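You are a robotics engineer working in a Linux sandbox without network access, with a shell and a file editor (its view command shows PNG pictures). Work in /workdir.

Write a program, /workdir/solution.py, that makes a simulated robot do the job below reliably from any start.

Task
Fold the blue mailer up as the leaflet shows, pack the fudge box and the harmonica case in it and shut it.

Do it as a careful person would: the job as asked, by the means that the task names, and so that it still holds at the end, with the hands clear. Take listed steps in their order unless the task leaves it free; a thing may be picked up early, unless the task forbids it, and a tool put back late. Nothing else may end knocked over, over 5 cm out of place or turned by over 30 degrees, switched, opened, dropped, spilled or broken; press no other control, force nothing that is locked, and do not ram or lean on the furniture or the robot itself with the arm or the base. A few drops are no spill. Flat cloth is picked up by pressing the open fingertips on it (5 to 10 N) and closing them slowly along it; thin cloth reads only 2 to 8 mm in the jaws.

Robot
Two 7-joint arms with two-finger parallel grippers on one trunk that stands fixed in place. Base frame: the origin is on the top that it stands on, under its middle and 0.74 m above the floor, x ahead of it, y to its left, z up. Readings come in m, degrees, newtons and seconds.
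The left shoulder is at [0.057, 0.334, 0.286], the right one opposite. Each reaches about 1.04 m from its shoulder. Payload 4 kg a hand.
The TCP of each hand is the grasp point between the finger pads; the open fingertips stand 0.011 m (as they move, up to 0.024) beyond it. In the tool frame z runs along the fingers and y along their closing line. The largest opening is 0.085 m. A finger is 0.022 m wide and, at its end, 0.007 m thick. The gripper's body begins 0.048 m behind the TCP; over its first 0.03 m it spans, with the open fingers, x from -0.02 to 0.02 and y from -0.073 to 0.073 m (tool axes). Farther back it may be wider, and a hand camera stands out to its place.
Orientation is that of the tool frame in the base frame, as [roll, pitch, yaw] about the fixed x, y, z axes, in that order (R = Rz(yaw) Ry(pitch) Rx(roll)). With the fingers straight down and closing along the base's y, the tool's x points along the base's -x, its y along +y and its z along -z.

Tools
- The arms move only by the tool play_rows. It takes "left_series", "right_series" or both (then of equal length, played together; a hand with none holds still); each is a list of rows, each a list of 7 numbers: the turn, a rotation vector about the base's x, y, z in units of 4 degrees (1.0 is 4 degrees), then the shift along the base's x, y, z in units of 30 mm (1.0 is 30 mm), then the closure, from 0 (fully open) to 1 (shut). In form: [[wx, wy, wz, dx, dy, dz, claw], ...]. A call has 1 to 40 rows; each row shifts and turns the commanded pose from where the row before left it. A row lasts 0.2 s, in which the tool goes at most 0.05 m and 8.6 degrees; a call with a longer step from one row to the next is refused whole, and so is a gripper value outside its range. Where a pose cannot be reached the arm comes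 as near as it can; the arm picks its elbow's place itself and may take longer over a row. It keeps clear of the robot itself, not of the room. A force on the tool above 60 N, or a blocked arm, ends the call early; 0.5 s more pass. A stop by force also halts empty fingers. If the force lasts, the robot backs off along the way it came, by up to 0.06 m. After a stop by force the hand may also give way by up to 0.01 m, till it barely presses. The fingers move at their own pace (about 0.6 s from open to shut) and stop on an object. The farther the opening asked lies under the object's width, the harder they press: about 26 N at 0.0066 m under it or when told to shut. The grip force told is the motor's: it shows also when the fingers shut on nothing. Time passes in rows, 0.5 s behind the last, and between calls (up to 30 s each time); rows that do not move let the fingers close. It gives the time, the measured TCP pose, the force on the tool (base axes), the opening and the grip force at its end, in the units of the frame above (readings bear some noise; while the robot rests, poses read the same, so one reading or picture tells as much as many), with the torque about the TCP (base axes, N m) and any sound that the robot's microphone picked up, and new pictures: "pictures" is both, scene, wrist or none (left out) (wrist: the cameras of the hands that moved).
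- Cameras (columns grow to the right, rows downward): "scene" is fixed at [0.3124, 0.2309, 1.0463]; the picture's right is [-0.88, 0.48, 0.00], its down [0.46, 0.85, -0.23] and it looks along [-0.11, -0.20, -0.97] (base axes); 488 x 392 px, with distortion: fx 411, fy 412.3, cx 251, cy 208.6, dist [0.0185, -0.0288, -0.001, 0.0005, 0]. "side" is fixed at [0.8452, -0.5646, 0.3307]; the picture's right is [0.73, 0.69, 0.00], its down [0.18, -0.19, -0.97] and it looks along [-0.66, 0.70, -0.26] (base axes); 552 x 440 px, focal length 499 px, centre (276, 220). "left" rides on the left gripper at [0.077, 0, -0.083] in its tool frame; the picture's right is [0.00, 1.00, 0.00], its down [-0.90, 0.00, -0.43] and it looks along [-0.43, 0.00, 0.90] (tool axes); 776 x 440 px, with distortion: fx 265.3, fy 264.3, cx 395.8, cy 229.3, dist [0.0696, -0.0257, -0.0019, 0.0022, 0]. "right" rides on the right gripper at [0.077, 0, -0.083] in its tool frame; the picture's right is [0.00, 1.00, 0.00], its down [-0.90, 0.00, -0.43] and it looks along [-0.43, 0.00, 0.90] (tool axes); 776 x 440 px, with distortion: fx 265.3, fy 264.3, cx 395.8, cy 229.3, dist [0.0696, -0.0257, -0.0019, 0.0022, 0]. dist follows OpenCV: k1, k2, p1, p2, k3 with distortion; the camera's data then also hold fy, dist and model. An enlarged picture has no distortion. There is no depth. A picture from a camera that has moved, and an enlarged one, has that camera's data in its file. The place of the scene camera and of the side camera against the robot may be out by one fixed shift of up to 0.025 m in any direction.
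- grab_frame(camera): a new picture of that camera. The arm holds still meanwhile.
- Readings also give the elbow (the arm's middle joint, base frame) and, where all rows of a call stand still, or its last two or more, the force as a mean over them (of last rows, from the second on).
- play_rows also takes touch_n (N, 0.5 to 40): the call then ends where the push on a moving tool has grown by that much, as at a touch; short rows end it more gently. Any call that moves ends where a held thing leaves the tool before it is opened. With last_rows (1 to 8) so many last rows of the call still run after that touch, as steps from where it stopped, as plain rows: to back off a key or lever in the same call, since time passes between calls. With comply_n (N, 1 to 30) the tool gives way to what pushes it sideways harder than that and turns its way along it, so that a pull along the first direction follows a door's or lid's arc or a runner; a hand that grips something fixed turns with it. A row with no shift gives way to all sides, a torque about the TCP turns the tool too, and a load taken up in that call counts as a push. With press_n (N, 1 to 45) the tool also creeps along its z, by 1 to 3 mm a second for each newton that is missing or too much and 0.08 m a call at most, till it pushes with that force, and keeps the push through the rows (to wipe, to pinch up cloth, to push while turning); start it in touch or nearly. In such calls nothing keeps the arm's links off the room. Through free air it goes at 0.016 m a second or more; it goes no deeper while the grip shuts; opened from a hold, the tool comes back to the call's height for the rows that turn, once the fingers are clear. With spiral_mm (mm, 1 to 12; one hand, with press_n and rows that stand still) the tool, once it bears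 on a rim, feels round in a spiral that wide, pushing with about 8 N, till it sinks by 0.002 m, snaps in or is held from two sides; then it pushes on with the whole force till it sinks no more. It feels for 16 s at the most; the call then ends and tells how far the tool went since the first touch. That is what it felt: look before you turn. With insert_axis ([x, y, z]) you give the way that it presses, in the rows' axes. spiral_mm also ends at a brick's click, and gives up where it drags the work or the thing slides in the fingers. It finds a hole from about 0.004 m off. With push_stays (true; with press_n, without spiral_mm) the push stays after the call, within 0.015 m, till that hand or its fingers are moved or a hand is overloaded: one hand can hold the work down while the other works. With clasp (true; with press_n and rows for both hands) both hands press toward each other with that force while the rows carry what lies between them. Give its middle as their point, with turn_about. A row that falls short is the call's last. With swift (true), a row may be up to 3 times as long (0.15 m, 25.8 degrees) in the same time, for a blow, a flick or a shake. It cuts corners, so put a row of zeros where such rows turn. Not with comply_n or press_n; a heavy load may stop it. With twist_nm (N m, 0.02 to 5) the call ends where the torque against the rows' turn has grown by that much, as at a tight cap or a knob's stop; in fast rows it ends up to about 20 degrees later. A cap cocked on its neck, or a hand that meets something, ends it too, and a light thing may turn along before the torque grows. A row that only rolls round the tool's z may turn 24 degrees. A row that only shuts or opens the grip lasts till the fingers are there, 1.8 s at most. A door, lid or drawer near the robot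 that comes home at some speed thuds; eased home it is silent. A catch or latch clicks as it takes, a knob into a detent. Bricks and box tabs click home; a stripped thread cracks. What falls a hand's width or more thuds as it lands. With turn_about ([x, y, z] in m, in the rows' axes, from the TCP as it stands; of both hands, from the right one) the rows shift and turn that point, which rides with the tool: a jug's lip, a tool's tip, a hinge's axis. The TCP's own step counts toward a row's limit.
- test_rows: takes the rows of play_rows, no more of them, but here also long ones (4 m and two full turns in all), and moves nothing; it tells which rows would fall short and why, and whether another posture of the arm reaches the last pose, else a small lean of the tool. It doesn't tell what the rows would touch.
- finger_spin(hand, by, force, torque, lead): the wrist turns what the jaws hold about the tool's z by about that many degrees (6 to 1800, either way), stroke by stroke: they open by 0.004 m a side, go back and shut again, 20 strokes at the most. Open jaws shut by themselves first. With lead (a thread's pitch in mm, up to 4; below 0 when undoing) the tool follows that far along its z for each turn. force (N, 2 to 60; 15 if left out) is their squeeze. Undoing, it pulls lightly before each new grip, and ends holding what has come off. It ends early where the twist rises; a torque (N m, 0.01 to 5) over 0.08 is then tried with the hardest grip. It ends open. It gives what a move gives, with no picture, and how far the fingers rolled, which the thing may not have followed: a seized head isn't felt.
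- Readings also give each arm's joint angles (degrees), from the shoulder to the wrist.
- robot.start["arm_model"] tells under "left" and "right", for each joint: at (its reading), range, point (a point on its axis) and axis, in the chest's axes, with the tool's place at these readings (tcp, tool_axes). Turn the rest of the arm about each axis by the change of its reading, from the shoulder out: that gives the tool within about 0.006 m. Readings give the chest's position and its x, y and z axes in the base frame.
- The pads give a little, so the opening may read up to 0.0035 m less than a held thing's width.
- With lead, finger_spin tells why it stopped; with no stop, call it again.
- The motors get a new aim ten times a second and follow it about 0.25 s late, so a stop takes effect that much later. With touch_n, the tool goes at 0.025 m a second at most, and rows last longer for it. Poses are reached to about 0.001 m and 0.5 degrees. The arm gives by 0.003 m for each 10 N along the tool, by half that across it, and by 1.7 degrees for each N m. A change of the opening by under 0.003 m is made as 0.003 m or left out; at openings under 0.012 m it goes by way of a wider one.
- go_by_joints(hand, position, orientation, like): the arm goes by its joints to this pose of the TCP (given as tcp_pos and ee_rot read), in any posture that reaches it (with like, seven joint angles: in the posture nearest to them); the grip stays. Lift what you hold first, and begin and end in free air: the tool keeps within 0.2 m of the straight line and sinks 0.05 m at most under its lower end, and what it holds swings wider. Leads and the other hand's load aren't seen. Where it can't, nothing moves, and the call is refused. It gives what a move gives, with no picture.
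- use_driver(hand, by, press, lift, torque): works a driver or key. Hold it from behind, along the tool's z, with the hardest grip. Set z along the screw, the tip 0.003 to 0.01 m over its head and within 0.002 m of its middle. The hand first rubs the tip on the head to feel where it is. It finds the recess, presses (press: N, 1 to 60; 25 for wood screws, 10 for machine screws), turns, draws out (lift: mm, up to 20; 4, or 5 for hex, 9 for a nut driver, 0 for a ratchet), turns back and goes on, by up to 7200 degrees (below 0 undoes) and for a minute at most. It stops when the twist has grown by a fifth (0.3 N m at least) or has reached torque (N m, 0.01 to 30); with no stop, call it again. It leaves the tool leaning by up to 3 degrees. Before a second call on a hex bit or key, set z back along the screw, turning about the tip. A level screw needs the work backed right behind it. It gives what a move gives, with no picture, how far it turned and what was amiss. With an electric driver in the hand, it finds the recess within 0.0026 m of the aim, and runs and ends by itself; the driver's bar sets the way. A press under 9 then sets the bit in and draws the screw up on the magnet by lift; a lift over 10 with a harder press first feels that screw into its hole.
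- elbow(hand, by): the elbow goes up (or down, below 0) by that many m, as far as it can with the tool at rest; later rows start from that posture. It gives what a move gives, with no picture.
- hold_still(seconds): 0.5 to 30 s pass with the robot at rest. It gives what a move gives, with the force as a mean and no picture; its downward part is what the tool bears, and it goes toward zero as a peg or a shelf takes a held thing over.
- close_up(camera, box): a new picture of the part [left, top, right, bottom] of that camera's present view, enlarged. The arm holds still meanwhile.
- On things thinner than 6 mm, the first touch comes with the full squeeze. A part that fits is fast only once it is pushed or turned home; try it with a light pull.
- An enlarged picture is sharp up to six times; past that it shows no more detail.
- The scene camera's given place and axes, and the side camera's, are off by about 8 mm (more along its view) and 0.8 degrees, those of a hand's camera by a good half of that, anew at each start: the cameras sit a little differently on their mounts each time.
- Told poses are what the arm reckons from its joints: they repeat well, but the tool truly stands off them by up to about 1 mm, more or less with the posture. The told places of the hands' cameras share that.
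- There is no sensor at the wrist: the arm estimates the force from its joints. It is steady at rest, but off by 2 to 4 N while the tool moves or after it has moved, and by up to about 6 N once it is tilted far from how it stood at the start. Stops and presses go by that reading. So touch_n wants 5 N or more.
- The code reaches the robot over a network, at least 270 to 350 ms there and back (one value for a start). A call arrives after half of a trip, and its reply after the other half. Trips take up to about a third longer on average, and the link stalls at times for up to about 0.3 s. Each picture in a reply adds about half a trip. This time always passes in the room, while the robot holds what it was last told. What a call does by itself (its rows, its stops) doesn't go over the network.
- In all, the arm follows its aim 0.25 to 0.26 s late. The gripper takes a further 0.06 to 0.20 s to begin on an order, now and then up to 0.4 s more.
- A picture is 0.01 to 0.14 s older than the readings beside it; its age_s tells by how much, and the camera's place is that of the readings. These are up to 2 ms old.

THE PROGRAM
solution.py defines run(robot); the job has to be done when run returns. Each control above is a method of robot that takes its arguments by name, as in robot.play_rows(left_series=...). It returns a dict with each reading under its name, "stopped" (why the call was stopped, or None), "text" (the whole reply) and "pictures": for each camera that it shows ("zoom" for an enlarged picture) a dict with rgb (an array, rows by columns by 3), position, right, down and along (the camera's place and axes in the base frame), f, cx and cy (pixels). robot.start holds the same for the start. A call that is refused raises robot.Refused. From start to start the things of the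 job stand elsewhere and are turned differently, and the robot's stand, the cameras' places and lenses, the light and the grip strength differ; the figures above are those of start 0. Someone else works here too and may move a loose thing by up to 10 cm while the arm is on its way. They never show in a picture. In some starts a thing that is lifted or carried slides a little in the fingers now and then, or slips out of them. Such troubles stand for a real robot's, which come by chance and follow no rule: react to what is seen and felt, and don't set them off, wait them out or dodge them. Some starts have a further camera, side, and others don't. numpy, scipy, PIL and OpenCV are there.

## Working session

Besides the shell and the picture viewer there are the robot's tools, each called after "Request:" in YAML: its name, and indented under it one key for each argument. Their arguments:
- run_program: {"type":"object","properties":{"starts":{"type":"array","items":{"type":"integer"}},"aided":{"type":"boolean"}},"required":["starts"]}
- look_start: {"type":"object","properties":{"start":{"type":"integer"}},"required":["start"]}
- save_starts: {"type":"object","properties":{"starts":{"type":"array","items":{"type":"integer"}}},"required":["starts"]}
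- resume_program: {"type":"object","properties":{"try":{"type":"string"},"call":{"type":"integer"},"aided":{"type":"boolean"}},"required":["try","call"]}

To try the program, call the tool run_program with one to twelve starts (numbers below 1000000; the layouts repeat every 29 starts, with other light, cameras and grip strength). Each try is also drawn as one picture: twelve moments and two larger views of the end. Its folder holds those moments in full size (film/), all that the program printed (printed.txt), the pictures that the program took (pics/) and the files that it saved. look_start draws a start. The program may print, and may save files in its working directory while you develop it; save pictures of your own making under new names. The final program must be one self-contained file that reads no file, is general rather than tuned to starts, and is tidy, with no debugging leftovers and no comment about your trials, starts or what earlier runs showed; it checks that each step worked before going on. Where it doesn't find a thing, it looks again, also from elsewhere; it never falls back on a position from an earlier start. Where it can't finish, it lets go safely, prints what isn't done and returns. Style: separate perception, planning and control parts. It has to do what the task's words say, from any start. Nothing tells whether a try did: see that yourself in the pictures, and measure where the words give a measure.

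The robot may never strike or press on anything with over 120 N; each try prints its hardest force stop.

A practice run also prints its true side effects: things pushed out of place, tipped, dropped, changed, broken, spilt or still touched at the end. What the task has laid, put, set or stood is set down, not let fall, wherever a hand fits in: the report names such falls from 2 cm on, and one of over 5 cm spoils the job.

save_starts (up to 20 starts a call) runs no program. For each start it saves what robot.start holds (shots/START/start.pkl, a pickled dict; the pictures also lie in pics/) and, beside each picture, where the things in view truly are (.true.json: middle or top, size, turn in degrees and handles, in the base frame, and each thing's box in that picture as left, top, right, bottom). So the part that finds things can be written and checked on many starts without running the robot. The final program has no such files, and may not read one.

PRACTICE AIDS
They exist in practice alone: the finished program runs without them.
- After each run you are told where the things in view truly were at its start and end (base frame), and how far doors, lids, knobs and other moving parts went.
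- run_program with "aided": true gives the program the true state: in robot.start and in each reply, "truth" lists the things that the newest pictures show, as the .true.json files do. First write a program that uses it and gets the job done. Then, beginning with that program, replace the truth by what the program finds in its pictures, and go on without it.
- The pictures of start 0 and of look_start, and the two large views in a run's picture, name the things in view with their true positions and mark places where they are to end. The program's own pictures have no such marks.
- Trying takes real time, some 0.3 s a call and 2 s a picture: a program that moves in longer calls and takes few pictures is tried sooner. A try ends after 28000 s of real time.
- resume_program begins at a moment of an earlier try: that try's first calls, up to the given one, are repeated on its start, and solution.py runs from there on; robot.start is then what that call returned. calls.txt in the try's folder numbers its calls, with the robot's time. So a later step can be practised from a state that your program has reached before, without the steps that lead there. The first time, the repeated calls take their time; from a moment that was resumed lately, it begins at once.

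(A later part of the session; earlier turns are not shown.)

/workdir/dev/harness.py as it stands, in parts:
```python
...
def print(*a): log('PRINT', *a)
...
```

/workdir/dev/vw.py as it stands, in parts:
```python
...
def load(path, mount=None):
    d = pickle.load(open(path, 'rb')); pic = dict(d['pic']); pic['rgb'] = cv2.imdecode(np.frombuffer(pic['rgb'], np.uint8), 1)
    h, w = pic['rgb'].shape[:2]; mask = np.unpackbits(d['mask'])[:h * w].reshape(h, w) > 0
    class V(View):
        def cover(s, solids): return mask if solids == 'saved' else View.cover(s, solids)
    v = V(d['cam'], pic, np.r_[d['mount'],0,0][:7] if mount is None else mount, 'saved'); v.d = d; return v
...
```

```bash
cd /workdir && cat src/d_control.py && cat src/e_job.py
```

```text
# ================================================================================================ control
class Hands:
    """Plays waypoints on both arms and keeps track of what they were last told."""

    def __init__(self, robot):
        self.robot, self.reply, self.sounds = robot, robot.start, ""
        self.aim = {hand: self.measured(hand) for hand in HANDS}

    def measured(self, hand):
        axes = Rotation.from_euler("xyz", self.reply[hand + "_ee_rot"], degrees=True).as_matrix()
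        return Pose(self.reply[hand + "_tcp_pos"], axes, float(np.clip(self.reply[hand + "_opening"], 0, MAX_OPENING)))

    def opening(self, hand):
        return self.reply[hand + "_opening"] / MM

    def force(self, hand):
        return np.array(self.reply[hand + "_ft_force"], float)

    def elbow(self, hand):
        return np.array(self.reply[hand + "_elbow"], float)

    def crossed_first(self):
        """Both hands, beginning with the one that is farther over on the other's side."""
        return sorted(HANDS, key=lambda hand: SIGN[hand] * self.aim[hand].p[1])

    def resync(self):
        """A call that ends early leaves both arms aimed at where they stand."""
        for hand in HANDS:
            self.aim[hand] = self.measured(hand).shifted(opening=self.aim[hand].opening)

    @staticmethod
    def rows(poses):
        return [[*(np.degrees(Rotation.from_matrix(after.axes @ before.axes.T).as_rotvec()) / 4).tolist(),
                 *((after.p - before.p) / 0.03).tolist(), float(np.clip(1 - after.opening / MAX_OPENING, 0, 1))]
                for before, after in zip(poses, poses[1:])]

    def can_play(self, hand, path):
        poses = [self.aim[hand]] + interpolate(hand, self.aim[hand], [pose.shifted(speed=1.0) for pose in path])
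        picks = np.unique(np.linspace(0, len(poses) - 1, 41).round().astype(int))
        reply = self.robot.test_rows(**{hand + "_series": self.rows([poses[k] for k in picks])})
        return "short by" not in reply["text"]

    def paired(self, paths):
        """Equally many steps for both hands. A hand without a path gets steps too, so that it keeps any push."""
        steps = {hand: interpolate(hand, self.aim[hand], paths[hand] or [self.aim[hand]]) for hand in HANDS}
        count = max(len(poses) for poses in steps.values())
        return {hand: poses + poses[-1:] * (count - len(poses)) for hand, poses in steps.items()}

    def move(self, left=(), right=(), carrying=False, **options):
        """Plays a path on either hand or both. Returns whether a touch that was asked for ended it."""
        steps, self.sounds = self.paired({"left": left, "right": right}), ""
        while steps["left"]:
            played = min(len(steps["left"]), 40)
            series = {hand + "_series": self.rows([self.aim[hand]] + steps[hand][:played]) for hand in HANDS}
            self.reply = self.robot.play_rows(**series, **options)
            self.sounds += " ".join(re.findall(r"heard: (.*)", self.reply["text"])) + " "
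            self.aim = {hand: steps[hand][played - 1].shifted(speed=0.2) for hand in HANDS}
            stopped = self.reply["stopped"] or ("out of reach" if "out of reach" in self.reply["text"] else "")
            if not stopped:
                steps = {hand: poses[played:] for hand, poses in steps.items()}
                continue
            self.resync()
            if "as was asked" in stopped:
                return True
            require("left the tool" in stopped and not carrying, stopped.split(";")[0])
            row = re.search(r"row (\d+)", stopped)
            played = min(int(row.group(1)), played) if row else played
            steps = self.paired({hand: poses[played - 1:] for hand, poses in steps.items()})
        return False

    def move_one(self, hand, path, **options):
        return self.move(**{hand: path}, **options)

    def go_by_joints(self, hand, goal):
        """Brings the arm to the pose with its elbow up."""
        heading = bearing(goal.wrist() - SHOULDER[hand])
        self.reply = self.robot.go_by_joints(
            hand=hand, position=goal.p.tolist(), like=[-heading, 5, 0, 100, 0, 80, -goal.roll(hand)],
            orientation=Rotation.from_matrix(goal.axes).as_euler("xyz", degrees=True).tolist())
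        self.resync()
        require(not self.reply["stopped"], "the arm was stopped")
        self.aim[hand] = goal.shifted(opening=self.aim[hand].opening)


# ================================================================================================ the job
class Job:
    """The steps in the leaflet's order. Each one checks its result and raises Trouble if that is not there."""

    def __init__(self, robot):
        self.robot = robot
        self.hands = Hands(robot)
        self.eyes = Eyes(robot, self.hands)
        self.place = self.edge = None       # of the mailer; x of the table's front edge
        self.items = {}                     # where each item was last seen
        self.holds = {}                     # for each hand that holds the mailer: its plan and the path to let go
        self.carried = {}                   # the item that a hand has taken

    def steps(self):
        return [("laying the blank ready", self.lay_ready), ("lifting the front wall", self.open_front),
                ("creasing the back wall", self.crease_back), ("standing the back wall up", self.stand_back),
                ("standing the front wall up", self.stand_front),
                *((f"turning in the {hand} ears", lambda hand=hand: self.turn_ears(hand)) for hand in HANDS),
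                *((f"rolling in the {hand} side wall", lambda hand=hand: self.fold_side(hand)) for hand in HANDS),
                *((f"turning in the {hand} lid wing", lambda hand=hand: self.turn_wing(hand)) for hand in HANDS),
                ("creasing the tuck", self.bend_tuck),
                ("packing the fudge box", lambda: self.pack(FUDGE, 24)),
                ("packing the harmonica case", lambda: self.pack(HARMONICA, 37)),
                ("shutting the lid", self.shut), ("pushing the box back from the table's edge", self.secure)]

    def run(self):
        steps = self.steps()
        for number, (name, step) in enumerate(steps):
            if not self.attempt(name, step):
                print("Not done: " + ", ".join(name for name, _ in steps[number:]) + ".")
                return

    def attempt(self, name, step, tries=4):
        for number in range(tries):
            try:
                if number and self.place is not None:
                    self.locate_anew()
                step()
                return True
            except (Trouble, self.robot.Refused) as trouble:
                print(f"Trouble in {name}: {trouble}")
                self.withdraw()
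        return False

    # ---- hands
    def side(self, hand):
        return Side(self.place, hand)

    def hold(self, hand, plan):
        """This hand holds the mailer as `plan` says; then the other one lets go."""
        if hand not in self.holds or self.holds[hand][0] is not plan:
            self.let_go(hand)
            take, leave, thickness = plan(self.side(hand))
            self.hands.move_one(hand, take)
            if thickness:
                self.require_pinch(hand, "the wall", thickness)
            self.holds[hand] = plan, leave
        self.let_go(OTHER[hand])

    def let_go(self, hand):
        if hand in self.holds:
            self.hands.move_one(hand, self.holds.pop(hand)[1])

    def is_pinching(self, hand, thickness):
        return -1.2 - thickness / 15 < self.hands.opening(hand) - thickness < 4.5

    def require_pinch(self, hand, what, thickness=CARD):
        require(self.is_pinching(hand, thickness), f"{what} is not between the fingers")

    def withdraw(self):
        """Sets down what is carried, opens both hands and takes them up and away."""
        self.holds.clear()
        for hand in self.hands.crossed_first():
            try:
                item = self.carried.pop(hand, None)
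                if item and self.is_pinching(hand, item.width):
                    self.hands.move_one(hand, [self.hands.aim[hand].at_height(0.002, speed=0.05)], touch_n=10)
                here = self.hands.measured(hand)
                wide = min(item.width * MM + 0.008 if item else here.opening + 0.025, MAX_OPENING)
                self.hands.move_one(hand, [here.shifted(opening=wide, pause=0.6), here.shifted(UP * max(0.02, 0.24 - here.p[2]), opening=wide, speed=0.08)])
                self.hands.move_one(hand, [survey_pose(hand)])
            except (Trouble, self.robot.Refused) as trouble:
                print(f"Trouble in withdrawing the {hand} hand: {trouble}")

    # ---- looking
    def look(self, hand, pose):
        self.hands.move_one(hand, [pose])
        return self.eyes.view(hand)

    def look_with_both(self, pose_of):
        self.hands.move(*([pose_of(hand)] for hand in HANDS))
        return [self.eyes.view(hand) for hand in HANDS]

    def settle(self, place, share, least=0.45):
        require(share > least, "the mailer is not where it was")
        self.place = place

    def locate(self, sights, reach=0.024, least=0.45):
        rough = search_near(sights, self.place, reach)
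        place, share = fit_place(sights, rough, 0.006)
        self.settle(place, share if is_near(place, rough, 0.02, 8) else 0, least)

    def locate_by_flap(self, hand):
        view = self.look(hand, over_flap(self.side(hand)))
        self.locate([(view, flat_edges(FLAP_OUTLINE, [SIGN[hand]]))])
        return view

    def locate_box(self):
        views = self.look_with_both(lambda hand: waiting(self.side(hand)))
        self.locate([(view, box_edges(view, self.place)) for view in views], 0.04)
        return views

    def ready_box(self):
        """Lets go of the folded box and finds it. If it has left the work place, slides it back by a side wall."""
        for hand in HANDS:
            self.let_go(hand)
        self.locate_box()
        goal = work_place(self.edge)
        if not is_near(self.place, goal, 0.025, 8):
            hand = hand_beside(self.place)
            self.hold(hand, hold_side_wall)
            self.hands.move_one(hand, slide_box(hand, self.place, goal))
            self.place = goal
            self.holds[hand] = None, hold_side_wall(self.side(hand)).leave
            self.let_go(hand)
            self.locate_box()

    def locate_anew(self):
        """Searches widely for the mailer, however far it is folded."""
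        views = self.look_with_both(survey_pose)
        self.locate([(view, edges) for view in views for edges in (flat_edges(FLAP_OUTLINE), box_edges(view, self.place))], 0.12, 0.2)

    def require_bare(self, view, points, what):
        require(view.blue_share(points) < 0.3, f"{what} has not stayed up")

    def find_blank(self, views, calibrate=False):
        sights = [(view, flat_edges(HALF_BLANK)) for view in views]
        rough, _ = fit_place(sights, search_blank(views), 0.02)
        self.settle(*fit_place(sights, rough, 0.016, calibrate))

    def find_items(self, items, views=()):
        """Looks from one place after another till all these items are seen on the table."""
        looks = [lambda: list(views)] + [lambda number=number: self.look_with_both(lambda hand: survey_pose(hand, number)) for number in (0, 1, 0, 3, 0)]
        for look in looks + [lambda: [self.eyes.view("scene")]]:
            views = look()
            for item in list(items) if views else ():
                place = find_item(views, item, ((self.edge - 0.05) / 2, 0), ((self.edge + 0.05) / 2, 0.56))
                if place is not None:
                    self.items[item] = place
                    items = [other for other in items if other != item]
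            if not items:
                return
        raise Trouble(f"the {items[0].name} is not to be seen")

    # ---- making ready
    def survey(self):
        """Finds the flat blank. Seeing it in several ways also tells how each camera sits on its hand."""
        views = [view for number in (2, 0, 1) for view in self.look_with_both(lambda hand: survey_pose(hand, number))]
        self.find_blank(views, calibrate=True)
        return views[2:]

    def take_stock(self):
        for hand in self.hands.crossed_first():
            self.hands.go_by_joints(hand, survey_pose(hand))
        views = self.survey()
        self.edge = table_edge(views[2:])
        self.find_items(ITEMS, views)

    def lay_ready(self):
        """Takes the items out of the way and slides the blank to where both hands can work on it."""
        self.take_stock()
        for _ in range(20):
            room, ready = Room(self.place, self.edge), is_ready(self.place, self.edge)
            hindering = [item for item in ITEMS if room.gap(item, self.items[item]) < 0.008 or ready and not self.is_handy(item)]
            if hindering:
                self.park(hindering[0], room)
            elif ready:
                self.survey()
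                self.hold_blank()
                return
            else:
                self.slide_blank()
            self.find_blank(self.look_with_both(survey_pose))
        raise Trouble("the blank does not come to its place")

    def hold_blank(self):
        self.hands.move(*([before_flap(self.side(hand))] for hand in HANDS))
        self.hold("right", hold_base)
        self.locate([(self.eyes.view("left"), flat_edges(HALF_BLANK))])

    def slide_blank(self):
        paths = drag(self.place, self.edge)
        self.hands.move(**{hand: paths[hand][0][:1] if hand in paths else [aside(hand)] for hand in HANDS})
        self.hands.move(**{hand: down[1:] for hand, (down, _) in paths.items()})
        self.hands.move(**{hand: on + [survey_pose(hand)] for hand, (_, on) in paths.items()})

    def ways(self, item, goal, stands, obstacles=STAND):
        others = [item_balls(other, place) for other, place in self.items.items() if other != item]
        return ways_to_shift(stands, item, self.items[item], goal, self.edge, np.vstack([obstacles, *others]))

    def ways_to_stage(self, item, box):
        hand = hand_beside(self.items[item])
        stands = {hand: {hand: waiting(Side(box, hand)), OTHER[hand]: aside(OTHER[hand])}}
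        return self.ways(item, staging_place(Side(box, hand)), stands, np.vstack([STAND, box_balls(box)]))

    def is_handy(self, item):
        """Whether the item can be fetched with ease from where it lies once the box stands."""
        way = next(self.ways_to_stage(item, work_place(self.edge)), None)
        return way is not None and way.lean <= 30

    def park(self, item, room):
        hand = hand_beside(self.items[item])
        goals = [place for place in parking_places(hand, self.edge) if room.gap(item, place) > 0.015]
        require(goals, f"there is no room for the {item.name}")
        stands = {each: {each: survey_pose(each), OTHER[each]: aside(OTHER[each])} for each in (hand, OTHER[hand])}
        self.shift(item, lambda: (way for goal in goals for way in self.ways(item, goal, stands)))

    # ---- the items
    def sight_item(self, hand, item, place, lean):
        """A close look from right over the item, and from higher up if need be. Returns its place, with the heading kept."""
        for back in (110, 190):
            seen = find_item([self.look(hand, item_grip(item, place, lean, 22, back=back))], item, place[:2], (0.11, 0.11))
            if seen is not None:
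                self.items[item] = aligned(seen, place)
                return self.items[item]
        self.hands.move_one(hand, [survey_pose(hand)])
        self.find_items([item])
        raise Trouble(f"the {item.name} is not where it was")

    def grip_item(self, hand, item, place, lean):
        del self.items[item]
        self.hands.move_one(hand, [over_item(item, place, lean), item_grip(item, place, lean, 22, back=28)])
        require(not self.hands.move_one(hand, [item_grip(item, place, lean, 22, speed=25)], touch_n=12), f"the fingers met the {item.name}")
        self.hands.move_one(hand, [item_grip(item, place, lean, speed=60, pause=0.6)])
        self.require_pinch(hand, f"the {item.name}", item.width)
        self.carried[hand] = item

    def shift(self, item, ways):
        """Sets the item down at another place on the table, in the first of the `ways` that the arm can go."""
        for _ in range(3):
            way = next((way for way in ways() if self.try_way(way)), None)
            require(way is not None, f"the {item.name} cannot be reached")
            place = self.sight_item(way.hand, item, way.place, way.lean)
            if is_near(place, way.place, 0.008, 5):
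                break
        hand, lean, goal = way.hand, way.lean, way.goal
        self.grip_item(hand, item, place, lean)
        self.hands.move_one(hand, carry(item, place, goal, lean, self.edge), carrying=True)
        self.hands.move_one(hand, [item_grip(item, goal, lean, speed=25)], carrying=True, touch_n=10)
        here = self.hands.aim[hand]
        self.hands.move_one(hand, [here.shifted(opening=(item.width + 22) * MM, speed=0.06, pause=0.4), over_item(item, goal, lean)])
        self.items[self.carried.pop(hand)] = goal
        self.hands.move_one(hand, [way.stand[hand]])

    def try_way(self, way):
        for hand in (OTHER[way.hand], way.hand):
            if np.linalg.norm(self.hands.aim[hand].p - way.stand[hand].p) > 0.005:
                self.hands.move_one(hand, [way.stand[hand]])
        return self.hands.can_play(way.hand, way.path)

    def pack(self, item, depth):
        """Lays the item in the box, with the fingertips `depth` mm over the table."""
        self.ready_box()
        if item not in self.items:
            if self.is_packed("right", item):
                return
            self.find_items([item])
        hand = hand_beside(self.items[item])
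        side = self.side(hand)
        if not is_near(aligned(self.items[item], staging_place(side)), staging_place(side), 0.015, 15):
            self.shift(item, lambda: self.ways_to_stage(item, self.place))
        place = self.sight_item(hand, item, staging_place(side), 0)
        require(is_near(place, staging_place(side), 0.025, 25), f"the {item.name} has been moved")
        self.grip_item(hand, item, place, 0)
        over, down, away = into_box(side, item, place, depth)
        self.hands.move_one(hand, over + down, carrying=True)
        self.hands.move_one(hand, away)
        del self.carried[hand]
        require(self.is_packed(hand, item), f"the {item.name} is not in the box")

    def is_packed(self, hand, item):
        """Looks into the box from several places, as the item may glare."""
        side = self.side(hand)
        views = (self.look(hand, side.at((x, y, 230), opening=85, forward=-8)) for x, y in ((0, -10), (35, -40), (-35, -40)))
        packed = any(share_inside(view, item, self.place) > 0.15 for view in views)
        self.hands.move_one(hand, [waiting(side)])
        return packed

    # ---- folding
    def open_front(self):
        if not self.holds:
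            self.hold_blank()
        side = self.side("left")
        self.hands.move(left=lift_front(side) + bend_front(side, 130, 0.8))
        self.require_bare(self.look("left", before_flap(side)), side.patch((30, 80), (-114, -102)), "the front wall")

    def crease_back(self):
        self.hold("right", hold_base)
        self.hands.move(left=pinch_front(self.side("left")))
        self.require_pinch("left", "the front wall")
        del self.holds["right"]
        self.hands.move(right=[self.hands.aim["right"].shifted(0.03 * UP)])
        self.place = swinging_place(self.edge)
        side = self.side("left")
        take, leave, _ = hold_back_wall(self.side("right"))
        self.hands.move(left=[front_grip(side, lean=8, speed=60)], right=take[:1])
        self.hands.move(right=take[1:])
        self.hands.move(left=swing_base(side))
        self.require_pinch("left", "the front wall")
        self.hands.move(right=leave)
        self.place = work_place(self.edge)
        side = self.side("left")
        self.hands.move(left=free_lid(side, drawn_out(self.edge)))
        self.hold("right", hold_flap)
        self.hands.move(left=leave_front(side))
        self.require_bare(self.locate_by_flap("left"), side.patch((112, 128), (170, 192)), "the lid")

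    def stand_back(self):
        self.hold("right", hold_flap)
        side = self.side("left")
        self.hands.move(left=bend_back(side))
        self.require_bare(self.locate_by_flap("left"), side.patch((88, 110), (92, 98)), "the back wall")

    def stand_front(self):
        self.hold("right", hold_between_ears)
        side = self.side("left")
        self.hands.move(left=[side.at((120, -140, 150), forward=20)] + bend_front(side, 149, 4.4))
        self.require_bare(self.locate_by_flap("left"), side.patch((88, 110), (-101, -95)), "the front wall")

    def turn_ears(self, hand):
        self.hold(OTHER[hand], hold_between_ears if hand == "left" else hold_flap_root)
        self.locate_by_flap(hand)
        side = self.side(hand)
        self.hands.move_one(hand, [waiting(side)] + bend_front_ear(side) + bend_back_ear(side))
        view = self.locate_by_flap(hand)
        for name, ys in (("front", (-74, -64)), ("back", (64, 74))):
            self.require_bare(view, side.patch((98, 114), ys), f"the {name} ear")

    def brace(self):
        """The right hand sets the front and back wall upright by their ears and keeps them so."""
        if not self.holds:
            self.locate_by_flap("left")
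            self.hold("left", hold_flap_root)
            self.locate_by_flap("right")
        before = self.side("right").points(EARS_MEET)
        self.hold("right", hold_ears)
        self.locate_by_flap("left")
        require(abs(self.side("right").points(EARS_MEET) - before)[0] < 0.006, "the mailer has slipped in the hold")

    def fold_side(self, hand):
        if hand == "left":
            self.brace()
        else:
            if "left" not in self.holds:
                self.locate_by_flap("right")
                self.hold("left", hold_side_wall)
            self.let_go("right")
            self.locate_by_flap("right")
        side = self.side(hand)
        to_pinch, upright = raise_side_wall(side)
        self.hands.move_one(hand, to_pinch)
        self.require_pinch(hand, "the inner wall")
        self.hands.move_one(hand, upright + roll_side_wall(side))
        self.seat(side)

    def seat(self, side):
        """Squeezes the rolled wall, bears down on it and lets it spring open under that load, till both tabs click into their slots."""
        hand, clicks = side.hand, self.hands.sounds.count("click")
        for push in (34, 34, 38, 42, 46, 46):
            self.hands.move_one(hand, [astride(side, 14, 14, 30), astride(side, 14, 0, pause=0.8)])
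            clicks += self.hands.sounds.count("click")
            z = 14 - np.clip((push - self.hands.force(hand)[2]) / 2.3, 4, 15)
            self.hands.move_one(hand, [astride(side, z, 0, 25, pause=0.4), astride(side, z - 1, 13, pause=0.8)])
            clicks += self.hands.sounds.count("click")
            if clicks >= 2:
                self.hands.move_one(hand, [astride(side, z + 2, 13), astride(side, z + 2, 0, pause=0.8)])
                self.holds[hand] = None, leave_side_wall(side)
                return
        raise Trouble("the tabs have not clicked")

    def turn_wing(self, hand):
        if hand == "left" or not self.holds:
            self.ready_box()
        self.hold(OTHER[hand], hold_side_wall)
        side = self.side(hand)
        self.hands.move_one(hand, bend_wing(side))
        self.require_bare(self.look(hand, over_flap(side)), side.patch((108, 124), (66, 74), 125), "the wing")
        self.hands.move_one(hand, [waiting(side)])

    def bend_tuck(self):
        if not self.holds:
            self.ready_box()
        self.hold("left", hold_side_wall)
        to_pinch, over = crease_tuck(self.side("right"))
        self.hands.move(right=to_pinch)
        self.require_pinch("right", "the tuck")
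        self.hands.move(right=over)

    def shut(self):
        self.ready_box()
        self.hold("left", hold_rim)
        self.hands.move(right=close_lid(self.side("right")))
        self.let_go("left")
        self.robot.hold_still(seconds=3)
        require(max(stray_blue(view, self.place) for view in self.locate_box()) < 0.03, "the lid has not stayed shut")

    def secure(self):
        overhang = on_table(self.place, (0, BOX[0, 1], 0))[0] - self.edge
        if overhang > 0:
            self.hands.move(left=[Side(self.place).at((260, -70, 220), forward=10, opening=85)],
                            right=push_back(self.side("right"), overhang + 0.01))
            self.place = self.place - vec(overhang + 0.01, 0, 0)
            self.locate_box()


def run(robot):
    Job(robot).run()
```

```bash
cd /workdir && cat src/b_perception.py; cat dev/plan2.py
```

```text
# ================================================================================================ perception
# How far a camera may be off: its shift (m), its turn (rad) and how far blue bleeds over an edge (px).
MOUNT_SPREAD = vec(0.003, 0.003, 0.008, 0.006, 0.006, 0.006, 1.0)
BALL = np.array([unit(v) for v in itertools.product((-1, 0, 1), repeat=3) if any(v)])


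def true_shadows(rgb):
    """Undoes the toe of the cameras' tone curve, which makes dark things look more colourful than they are."""
    light = np.where(rgb > 10, ((rgb + 14) / 269) ** 2.4, rgb / 3295)
    toe = np.minimum(light.min(-1, keepdims=True), 0.04)
    return 255 * (light + np.sqrt(toe / 6.25) - toe) ** (1 / 2.2)


def is_blue(rgb):
    red, green, blue = np.moveaxis(rgb + 2, -1, 0)
    return (blue > 1.27 * red) & (blue > 1.1 * green) & (blue > 22)


def warmth(rgb):
    return np.log((rgb[..., 0] + 5) / (rgb[..., 2] + 5))


class View:
    """One picture with its camera's model, and with its colours set so that the table is grey.
    `mount` corrects the told place of the camera. Where the `hidden` solids stand in the picture, it reads NaN."""

    def __init__(self, camera, picture, mount, hidden=()):
        self.camera, self.picture, self.mount = camera, picture, mount
        self.position = np.array(picture["position"], float)
        self.axes = np.array([picture["right"], picture["down"], picture["along"]], float)
        self.rgb = true_shadows(cv2.GaussianBlur(np.asarray(picture["rgb"], np.float32), (0, 0), 0.6))
        self.rgb[self.cover(hidden)] = np.nan
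        table = self.colours(level_grid(np.arange(0, 0.3, 0.005), np.arange(-0.46, 0.55, 0.005), 0.0))
        table = table[np.isfinite(table[..., 0]) & ~is_blue(table)] + 1
        if len(table) > 50:
            self.rgb /= np.median(table / table[:, 1:2], axis=0)

    def project(self, points, mount=None):
        mount = self.mount if mount is None else mount
        local = (points - self.position) @ self.axes.T @ Rotation.from_rotvec(mount[3:6]).as_matrix() + mount[:3]
        depth = np.maximum(local[..., 2], 1e-3)
        x, y = local[..., 0] / depth, local[..., 1] / depth
        k1, k2, p1, p2, k3 = self.picture.get("dist", (0, 0, 0, 0, 0))
        square = np.minimum(x * x + y * y, 3.2)
        gain = 1 + k1 * square + k2 * square ** 2 + k3 * square ** 3
        near_x, near_y = np.clip(x, -2, 2), np.clip(y, -2, 2)
        x = x * gain + 2 * p1 * near_x * near_y + p2 * (square + 2 * near_x ** 2)
        y = y * gain + 2 * p2 * near_x * near_y + p1 * (square + 2 * near_y ** 2)
        f = vec(self.picture["f"], self.picture.get("fy", self.picture["f"]))
        return np.stack([x, y], -1) * f + (self.picture["cx"], self.picture["cy"])

    def cover(self, solids):
        """Which pixels the convex solids (arrays of corners) cover."""
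        mask = np.zeros(self.rgb.shape[:2], np.uint8)
        for corners in solids:
            if np.min((corners - self.position) @ self.axes[2]) > 0.01:
                cv2.fillConvexPoly(mask, cv2.convexHull(np.round(self.project(corners)).astype(np.int32)), 1)
        return mask > 0

    def pixels(self, uv):
        """Colours at a two-dimensional array of picture points; NaN where nothing is seen."""
        uv = np.clip(uv, -10, 1e4).astype(np.float32)
        return cv2.remap(self.rgb, uv[..., 0], uv[..., 1], cv2.INTER_LINEAR, borderValue=(np.nan,) * 3)

    def colours(self, points):
        return self.pixels(self.project(points))

    def blue_share(self, points):
        """The share of the lines of sight through these points that end on blue card."""
        colours = self.colours(points)
        return is_blue(colours).sum() / max(np.isfinite(colours[..., 0]).sum(), 1)

    def blue_edges(self, edges, reach):
        """Looks across each expected edge (point, direction, outward direction) for where the blue ends.
        Returns which were found, the picture points and the edges' normals there."""
        points, tangents, outward = edges
        uv = self.project(points)
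        along = self.project(points + tangents * MM) - uv
        across = self.project(points + outward * MM) - uv
        normals = np.stack([along[:, 1], -along[:, 0]], -1) / (np.linalg.norm(along, axis=1, keepdims=True) + 1e-9)
        normals *= np.sign(np.sum(normals * across, 1, keepdims=True))
        limit = 1.5 + reach * self.picture["f"] / np.linalg.norm(points - self.position, axis=1)
        span = int(min(limit.max(), 90)) + 5
        offsets = np.arange(-span, span + 1)
        colours = self.pixels(uv[:, None] + offsets[:, None] * normals[:, None])
        blue, level = is_blue(colours), np.maximum(colours[..., 2] - colours[..., 0], 0)
        fall = level[:, 2:-4] - level[:, 4:-2]
        fits = blue[:, :-6] & ~blue[:, 6:] & np.isfinite(level[:, 6:] + fall) & (np.abs(offsets[3:-3]) <= limit[:, None])
        score = np.where(fits, fall, 0)
        best = np.clip(score.argmax(1), 1, score.shape[1] - 2)
        before, peak, after = (np.nan_to_num(fall[np.arange(len(uv)), best + k]) for k in (-1, 0, 1))
        shift = np.clip(0.5 * (after - before) / np.maximum(2 * peak - before - after, 1e-3), -0.5, 0.5)
        return score.max(1) > 6, uv + (offsets[3:-3][best] + shift)[:, None] * normals, normals


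def edge_samples(lines, spacing=5.0):
    """Points along straight edges (start, end, outward direction; mm), with each edge's two directions."""
    rows = []
    for start, end, outward in lines:
        length = np.linalg.norm(end - start)
        for distance in np.arange(3 + (length - 6) % spacing / 2, length - 2.99, spacing):
            rows.append((start + (end - start) * distance / length, (end - start) / length, outward))
    return np.moveaxis(np.array(rows), 1, 0)


def flat_edges(outline, signs=(1, -1)):
    """The edges of card that lies flat. The outline runs counter-clockwise for x > 0; sign -1 mirrors it."""
    return edge_samples([(vec(s * x0, y0, CARD), vec(s * x1, y1, CARD), unit((s * (y1 - y0), x0 - x1, 0)))
                         for (x0, y0), (x1, y1) in zip(outline, outline[1:]) for s in signs])


def box_edges(view, place):
    """The edges of the folded box at which its blue ends for a camera that looks at it from the front.
    Shadow takes a little off the walls' feet, and the pale cut edge a little off the front wall's rim."""
    (_, front, _), (side, back, top) = BOX
    eye = (view.position - vec(place[0], place[1], 0)) @ turn(UP, place[2]) / MM
    lines = [(vec(-side, y, z), vec(side, y, z), outward) for y, z, outward in ((front + 3, 0, FRONT), (front, top - 5.7, UP))]
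    for sign in (1, -1):
        x, z = (side - 2, 0) if sign * eye[0] > side else (side + 1.7, top)
        lines.append((vec(sign * x, front, z), vec(sign * x, back, z), sign * OUT))
    return edge_samples(lines, 4)


def search_near(sights, place, reach):
    """The place within reach at which most edges have blue inside them and none outside; `sights` pairs views with edges."""
    shifts = level_grid(*[np.arange(-reach, reach + MM, 0.004)] * 2, 0).reshape(-1, 1, 3)
    best = (-1, place)
    for yaw in place[2] + 3 * np.arange(-int(reach / 0.008), int(reach / 0.008) + 1):
        score = 0
        for view, (points, _, outward) in sights:
            inside, outside = (view.colours(on_table((*place[:2], yaw), (points + gap * outward)[::2]) + shifts) for gap in (-4, 4))
            score = score + (is_blue(inside) & ~is_blue(outside) & np.isfinite(outside[..., 0])).sum(1)
        if score.max() > best[0]:
            best = (score.max(), vec(*place[:2], yaw) + shifts[score.argmax(), 0])
    return best[1]


def fit_place(sights, place, reach, calibrate=False):
    """Moves the mailer till its edges lie on those in the pictures.
    With `calibrate` the cameras' mounts are fitted too. Returns the place and the share of the edges that agree."""
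    mounts = {view.camera: view.mount for view, _ in sights} if calibrate else {}
    state = np.concatenate([place, *mounts.values()])
    prior = np.concatenate([place, np.zeros(len(state) - 3)])
    spread = np.concatenate([vec(0.05, 0.05, 20)] + [MOUNT_SPREAD] * len(mounts))

    def placed(edges, place):
        return on_table(place, edges[0]), *(edges[1:] @ turn(UP, place[2]).T)

    def misfits(state, found):
        tried, parts = dict(zip(mounts, state[3:].reshape(-1, len(MOUNT_SPREAD)))), []
        for (view, edges), (seen, uv, normals) in zip(sights, found):
            mount = tried.get(view.camera, view.mount)
            parts.append(np.sum((view.project(on_table(state, edges[0][seen]), mount) - uv[seen]) * normals[seen], 1) + mount[6])
        return np.concatenate(parts)

    for reach in np.geomspace(reach, 0.002, 5):
        found = [view.blue_edges(placed(edges, state), reach) for view, edges in sights]
        if sum(seen.sum() for seen, _, _ in found) < 12:
            return state[:3], 0.0
        state = least_squares(lambda s: np.concatenate([misfits(s, found), (s - prior) / spread]), state,
                              loss="cauchy", f_scale=max(0.7, 200 * reach), x_scale=spread).x
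        for mount, fitted in zip(mounts.values(), state[3:].reshape(-1, len(MOUNT_SPREAD))):
            mount[:] = fitted
    in_view = sum(np.isfinite(view.colours(on_table(state, edges[:1]))[..., 0]).sum() for view, edges in sights)
    return state[:3], float(np.sum(np.abs(misfits(state, found)) < 1.5) / max(in_view, 30))


def search_blank(views, step=0.005):
    """The rough place of the flat blank: where its shape covers most blue and has least blue around it."""
    xs, ys = np.arange(-0.25, 0.7, step), np.arange(-0.7, 0.7, step)
    colours = np.array([view.colours(level_grid(xs, ys, CARD * MM)) for view in views])
    evidence = np.where(is_blue(colours).any(0), 1.0, np.where(np.isfinite(colours[..., 0]).any(0), -0.6, 0))
    half = int(0.31 / step)
    evidence = np.pad(evidence.astype(np.float32), half)
    best = (-np.inf, None)
    for yaw in range(-180, 180, 3):
        corners = np.round((on_table((0, 0, yaw), BLANK)[:, 1::-1] / step + half) * 8).astype(np.int32)
        inside = cv2.fillPoly(np.zeros((2 * half + 1,) * 2, np.float32), [corners], 1, shift=3)
        score = cv2.matchTemplate(evidence, 2 * inside - cv2.dilate(inside, np.ones((7, 7))), cv2.TM_CCORR)
        i, j = np.unravel_index(score.argmax(), score.shape)
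        if score[i, j] > best[0]:
            best = (score[i, j], vec(xs[i], ys[j], yaw))
    return best[1]


def table_edge(views):
    """How far ahead the table ends: where its hue gives way to that of the floor."""
    xs = np.arange(0.12, 0.6, 0.001)
    colours = np.concatenate([view.colours(level_grid(xs, np.arange(-0.4, 0.4, 0.004), 0.0)) for view in views], axis=1)
    colours[is_blue(colours)] = np.nan
    hue = np.ma.median(np.ma.masked_invalid(warmth(colours)), axis=1).filled(np.nan)
    rise = np.nan_to_num(hue[8:] - hue[:-8])
    first = np.flatnonzero(rise > 0.15)
    if not len(first):
        return xs[-1]
    near = slice(first[0], first[0] + 12)
    return float(np.average(xs[4:-4][near], weights=np.maximum(rise[near], 0)))


def search_top(view, item, centre, reach, yaws, step, flank=(0, 0, 0)):
    """The best rectangle of the item's size and colour at its height, within `reach` (x, y) of the centre.
    The item's own sides show beside it as far as `flank`. Returns its place and how much it stands out."""
    length, width = round(item.length * MM / step), round(item.width * MM / step)
    band, count = max(2, round(0.003 / step)), int(np.hypot(*reach) / step)
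    margin = band + round(np.linalg.norm(flank) / step)
    us = (np.arange(-count - margin, count + margin + length) - (length - 1) / 2) * step
    vs = (np.arange(-count - margin, count + margin + width) - (width - 1) / 2) * step
    shifts = level_grid(*[np.arange(-count, count + 1) * step] * 2, 0.0)
    best = (vec(*centre, 0), -np.inf)
    for yaw in yaws:
        axes = turn(UP, yaw)
        colours = view.colours(level_grid(us, vs, 0.0) @ axes.T + vec(*centre, item.height * MM))
        seen, warm = np.isfinite(colours[..., 0]), warmth(colours)
        layers = (colours @ vec(*item.colour), colours.mean(-1), (warm > np.where(colours[..., 0] > 240, 0.02, 0.07)) & (warm < item.hue[1]), seen)
        sums = [cv2.integral(np.where(seen, layer, 0).astype(float)) for layer in layers]

        def means(u, v, long, wide):
            u0, u1, v0, v1 = (slice(margin + k, margin + k + 2 * count + 1) for k in (u, u + long, v, v + wide))
            *totals, area = (s[u1, v1] - s[u0, v1] - s[u1, v0] + s[u0, v0] for s in sums)
            return np.where(area > 0.4 * long * wide, totals / np.maximum(area, 1), np.nan)

        def borders(gap, du=0, dv=0):
            return np.array([means(min(du, 0) - gap, 0, band, width)[0], means(max(du, 0) + gap + length - band, 0, band, width)[0],
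                             means(0, min(dv, 0) - gap, length, band)[0], means(0, max(dv, 0) + gap + width - band, length, band)[0]])

        tint, light, alike = means(0, 0, length, width)
        du, dv, _ = np.round(flank @ axes / step).astype(int)
        steps = ((borders(0) + tint) / 2 - (borders(band) + borders(band, du, dv)) / 2) / (light + 25)
        steps[:2] = np.where(np.isnan(steps[:2]), 0.85 * np.minimum(steps[1::-1], steps[2:].min(0)), steps[:2])    # one end may be hidden
        steps = np.nan_to_num(steps, nan=-1.0)
        offsets = (shifts @ axes.T)[..., :2]
        allowed = (alike > 0.6) & np.all(np.abs(offsets) <= reach, -1)
        score = np.where(allowed, (steps.min(0) + 0.5 * np.minimum(steps, 0.6).mean(0)) / 1.5, -1)
        i, j = np.unravel_index(score.argmax(), score.shape)
        if score[i, j] > best[1]:
            best = (vec(*(centre + offsets[i, j]), yaw), score[i, j])
    return best


def match_item(view, item, centre, reach):
    rough, _ = search_top(view, item, centre, reach, range(0, 180, 6), 0.003)
    flank = (view.position - rough) * (1, 1, 0) * item.height * MM / view.position[2]
    return search_top(view, item, rough[:2], (0.012, 0.012), rough[2] + np.arange(-8, 8.1, 1), 0.001, flank)


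def find_item(views, item, centre, reach):
    """Where the item lies flat on the table, or None."""
    place, contrast = max((match_item(view, item, centre, reach) for view in views), key=lambda pair: pair[1])
    return place if contrast > 0.14 else None


def share_inside(view, item, place):
    """How much of the item's top is seen through the opening of the box."""
    step = 2
    colours = view.colours(on_table(place, level_grid(np.arange(-72, 73, step), np.arange(-46, 47, step), BOX[1, 2])))
    least, most = item.hue
    return np.sum((warmth(colours) > least) & (warmth(colours) < most)) * step ** 2 / (0.75 * item.length * item.width)


def stray_blue(view, place):
    """How much blue card is seen around the folded box, as a share of the box's own area in the picture."""
    def cover(margin):
        return view.cover([on_table(place, list(itertools.product(*(BOX + margin * vec((-1, -1, 0), (1, 1, 1))).T)))])

    return (is_blue(view.rgb) & cover(50) & ~cover(6)).sum() / max(cover(0).sum(), 1)


class Eyes:
    """Takes pictures and marks the robot's own parts in them."""

    def __init__(self, robot, hands):
        self.robot, self.hands = robot, hands
        self.mounts = {camera: np.zeros_like(MOUNT_SPREAD) for camera in HANDS + ("scene",)}

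    def view(self, camera):
        picture = self.robot.grab_frame(camera=camera)["pictures"][camera]
        balls, hidden = [STAND], []
        for hand in HANDS:
            pose, elbow = self.hands.measured(hand), self.hands.elbow(hand)
            balls += [rod(SHOULDER[hand], elbow, 0.05), rod(elbow, pose.wrist(), 0.05)]
            if hand == camera:
                hidden += pose.fingers()
            else:
                balls.append(pose.balls() + vec(0, 0, 0, 0.005))
        hidden += [ball[:3] + BALL * ball[3] for ball in np.vstack(balls)]
        return View(camera, picture, self.mounts[camera], hidden)
import os; os.environ['OMP_NUM_THREADS']='1'; os.environ['OPENBLAS_NUM_THREADS']='1'
exec(open('/workdir/dev/plan.py').read().split("if __name__ == '__main__':\n  for")[0])
from multiprocessing import Pool
def reach(args):
    item, p, edge = args
    hand = hand_beside(p); box = work_place(edge)
    st = {hand: {hand: waiting(Side(box, hand)), OTHER[hand]: aside(OTHER[hand])}}
    w = next(ways_to_shift(st, item, p, staging_place(Side(box, hand)), edge, np.vstack([STAND, box_balls(box)])), None)
    if w and w.lean <= 30: return '.'
    room = Room(opening_place(edge), edge)
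    goals = [g for g in parking_places(hand, edge) if room.gap(item, g) > 0.015][:int(os.environ.get('NG', 3))]
    stands = {e: {e: survey_pose(e), OTHER[e]: aside(OTHER[e])} for e in (hand, OTHER[hand])}
    v = next((w for g in goals for w in ways_to_shift(stands, item, p, g, edge, STAND)), None)
    return ('s' if w else '#') if v is None else 'p' if v.lean <= 30 else 'P'
def free(item, p):
    pts = on_table(p, level_grid(np.linspace(-.5, .5, 13) * item.length, np.linspace(-.5, .5, 5) * item.width, 0)).reshape(-1, 3)[:, :2]
    return cdist(pts, [(0.057, .334), (0.057, -.334), (0, 0)]).min() > 0.068
if __name__ == '__main__':
    edge = float(sys.argv[1]); xs = np.arange(-0.03, edge - 0.05, 0.04); ys = np.arange(0.13, 0.52, 0.04); yaws = (0, 45, 90, 135)
    jobs = [(HARMONICA, vec(x, y, a), edge) for x in xs for y in ys for a in yaws]
    ok = [free(j[0], j[1]) for j in jobs]
    with Pool(os.cpu_count()) as P: R = iter(P.map(reach, [j for j, o in zip(jobs, ok) if o], 1))
    R = np.array([next(R) if o else ' ' for o in ok]).reshape(len(xs), len(ys), 4)
    print('      ' + ' '.join('%4.0f' % (y * 1000) for y in ys))
    for x, r in zip(xs, R): print('%4.0f  ' % (x * 1000) + '|'.join(''.join(c) for c in r))
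```

```bash
cd /workdir && ls shots | head -80 | tr '\n' ' '; echo; ls runs | tail -30 | tr '\n' ' '; echo; cat dev/plan.py; nproc
```

```text
0 1 10 11 12 13 14 15 16 17 18 19 2 20 21 22 23 24 25 26 27 28 29 3 30 31 4 5 6 7 8 9 
061_start104 061_start107 061_start110 061_start87 061_start88 061_start90 061_start92 061_start94 061_start96 061_start99 062_start0 063_start0 064_start0 065_start101 065_start111 065_start113 065_start114 065_start115 065_start66 065_start68 065_start69 065_start90 065_start92 066_start118 066_start120 066_start128 066_start132 067_start21 068_start21 068_start50 
exec(open('/workdir/dev/vw.py').read().split("if __name__")[0])
import json, time
def layout(n):
    T = {}
    for f in glob.glob(f'/workdir/shots/{n}/pics/000_*.true.json'): T.update({x['name']: x for x in json.load(open(f))['things']})
    g = lambda k: vec(*T[k]['centre'][:2], T[k]['yaw'])
    return g('blue mailer'), {FUDGE: g('fudge box'), HARMONICA: g('harmonica case')}, 0.235 if n == 21 else 0.32 if n in (4, 6, 11, 13, 15, 16) else 0.37
fm = lambda p: f'({p[0]*1000:.0f},{p[1]*1000:.0f},{p[2]:.0f})'
if __name__ == '__main__':
  for n in range(29):
    place, items, edge = layout(n); room = Room(place, edge); out = []; t = time.time()
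    for item in ITEMS:
        hand = hand_beside(items[item]); side = Side(work_place(edge), hand)
        w = next(ways_to_shift({hand: {h: waiting(Side(side.place, h)) for h in HANDS}}, item, items[item], staging_place(side), edge, np.vstack([STAND, box_balls(side.place)])), None)
        gap = room.gap(item, items[item]); s = f'{item.name[:1]}{fm(items[item])} gap {gap*1000:.0f} handy {w and w.lean}'
        if w is None or w.lean > 30 or gap < .008:
            goal = next((p for p in parking_places(hand, edge) if room.gap(item, p) > 0.015), None)
            ws = [next(ways_to_shift({h: {h: survey_pose(h, 0), OTHER[h]: aside(OTHER[h])}}, item, items[item], goal, edge, STAND), None) for h in (hand, OTHER[hand])]
            s += f' PARK {fm(goal)} ' + ' '.join(f'{w.hand[0]}{w.lean}/{w.place[2]:.0f}>{w.goal[2]:.0f}' if w else 'FAIL' for w in ws)
        out.append(s)
    print(n, ' | '.join(out), '%.1fs' % (time.time() - t))
2
```

```bash
cd /workdir && python3 - <<'E'
import json,glob,os
rows=[]
for d in sorted(glob.glob('shots/*'), key=lambda s:int(os.path.basename(s))):
    n=int(os.path.basename(d)); T={}
    for f in glob.glob(d+'/**/*.true.json', recursive=True):
        t=json.load(open(f)); t=t['things'] if isinstance(t,dict) else t
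        for x in t:
            if x['name'] in ('blue mailer','fudge box','harmonica case'): T[x['name']]=x
    f=lambda k: '(%4.0f %4.0f %4.0f)'%(T[k]['centre'][0]*1000,T[k]['centre'][1]*1000,T[k]['yaw']) if k in T else '      -        '
    print(n, n%29, f('blue mailer'), f('fudge box'), f('harmonica case'))
E
```

```text
0 0 ( 236   10   57) ( 219 -310  -24) ( 257  391  -53)
1 1 ( 200  124   95) ( 138 -212  -21) ( 255  435   45)
2 2 ( 226   34  107) ( 174 -298  -90) ( 246  406  -93)
3 3 ( 205  -25  116) ( 170 -403 -115) ( 196  250  -13)
4 4 ( 162  117  116) ( 123 -216 -155) ( 204  455 -137)
5 5 ( 211  -19  114) ( 257 -307   29) ( 288  268    4)
6 6 ( 166  154   88) (  69 -172  -34) ( 257  479  123)
7 7 ( 237   97  119) ( 227 -320  112) ( 208  441  -16)
8 8 ( 260   55  119) ( 211 -350  -89) ( 283  412   75)
9 9 ( 223   97   97) (  72 -207  -32) ( 255  404   96)
10 10 ( 257  104   83) (  96 -209   55) ( 180  355  180)
11 11 ( 164  186   82) (  12 -136  157) ( 202  479  -42)
12 12 ( 217  -21   88) ( 185 -355   39) ( 286  326  147)
13 13 ( 177  138   81) (  66 -151  -65) ( 210  475  119)
14 14 ( 260  -41   75) ( 268 -342  -63) ( 229  325  113)
15 15 ( 167 -111   81) ( 181 -385  -15) (   8  172   94)
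16 16 ( 155   77  102) ( 198 -301  -93) ( 219  339 -155)
17 17 ( 214  -32  101) ( 225 -379 -129) ( 254  284 -138)
18 18 ( 207  123   93) (  40 -151   -2) ( 220  429  171)
19 19 ( 242   64   95) (   4 -212   74) ( 236  364    4)
20 20 ( 240  -23  116) ( 219 -389   14) ( 191  364  167)
21 21 ( 109  151   88) ( 102 -195  158) (   4  445 -157)
22 22 ( 262  -90  105) ( 247 -449  115) ( 114  152  -84)
23 23 ( 239   71   63) ( 180 -206  165) ( 285  414   97)
24 24 ( 218  -27  125) ( 258 -375   -7) ( 317  238  -92)
25 25 ( 210  -49   82) ( 206 -410 -134) (  80  219   40)
26 26 ( 213  -65   96) ( 195 -400   70) ( 257  363 -174)
27 27 ( 239   13  128) ( 271 -320   84) ( 277  397   91)
28 28 ( 238   68   70) ( 256 -297  102) ( 165  432  134)
29 0 ( 236   10   57) ( 219 -310  -24) ( 257  391  -53)
30 1 ( 200  124   95) ( 138 -212  -21) ( 255  435   45)
31 2 ( 226   34  107) ( 174 -298  -90) ( 246  406  -93)
```

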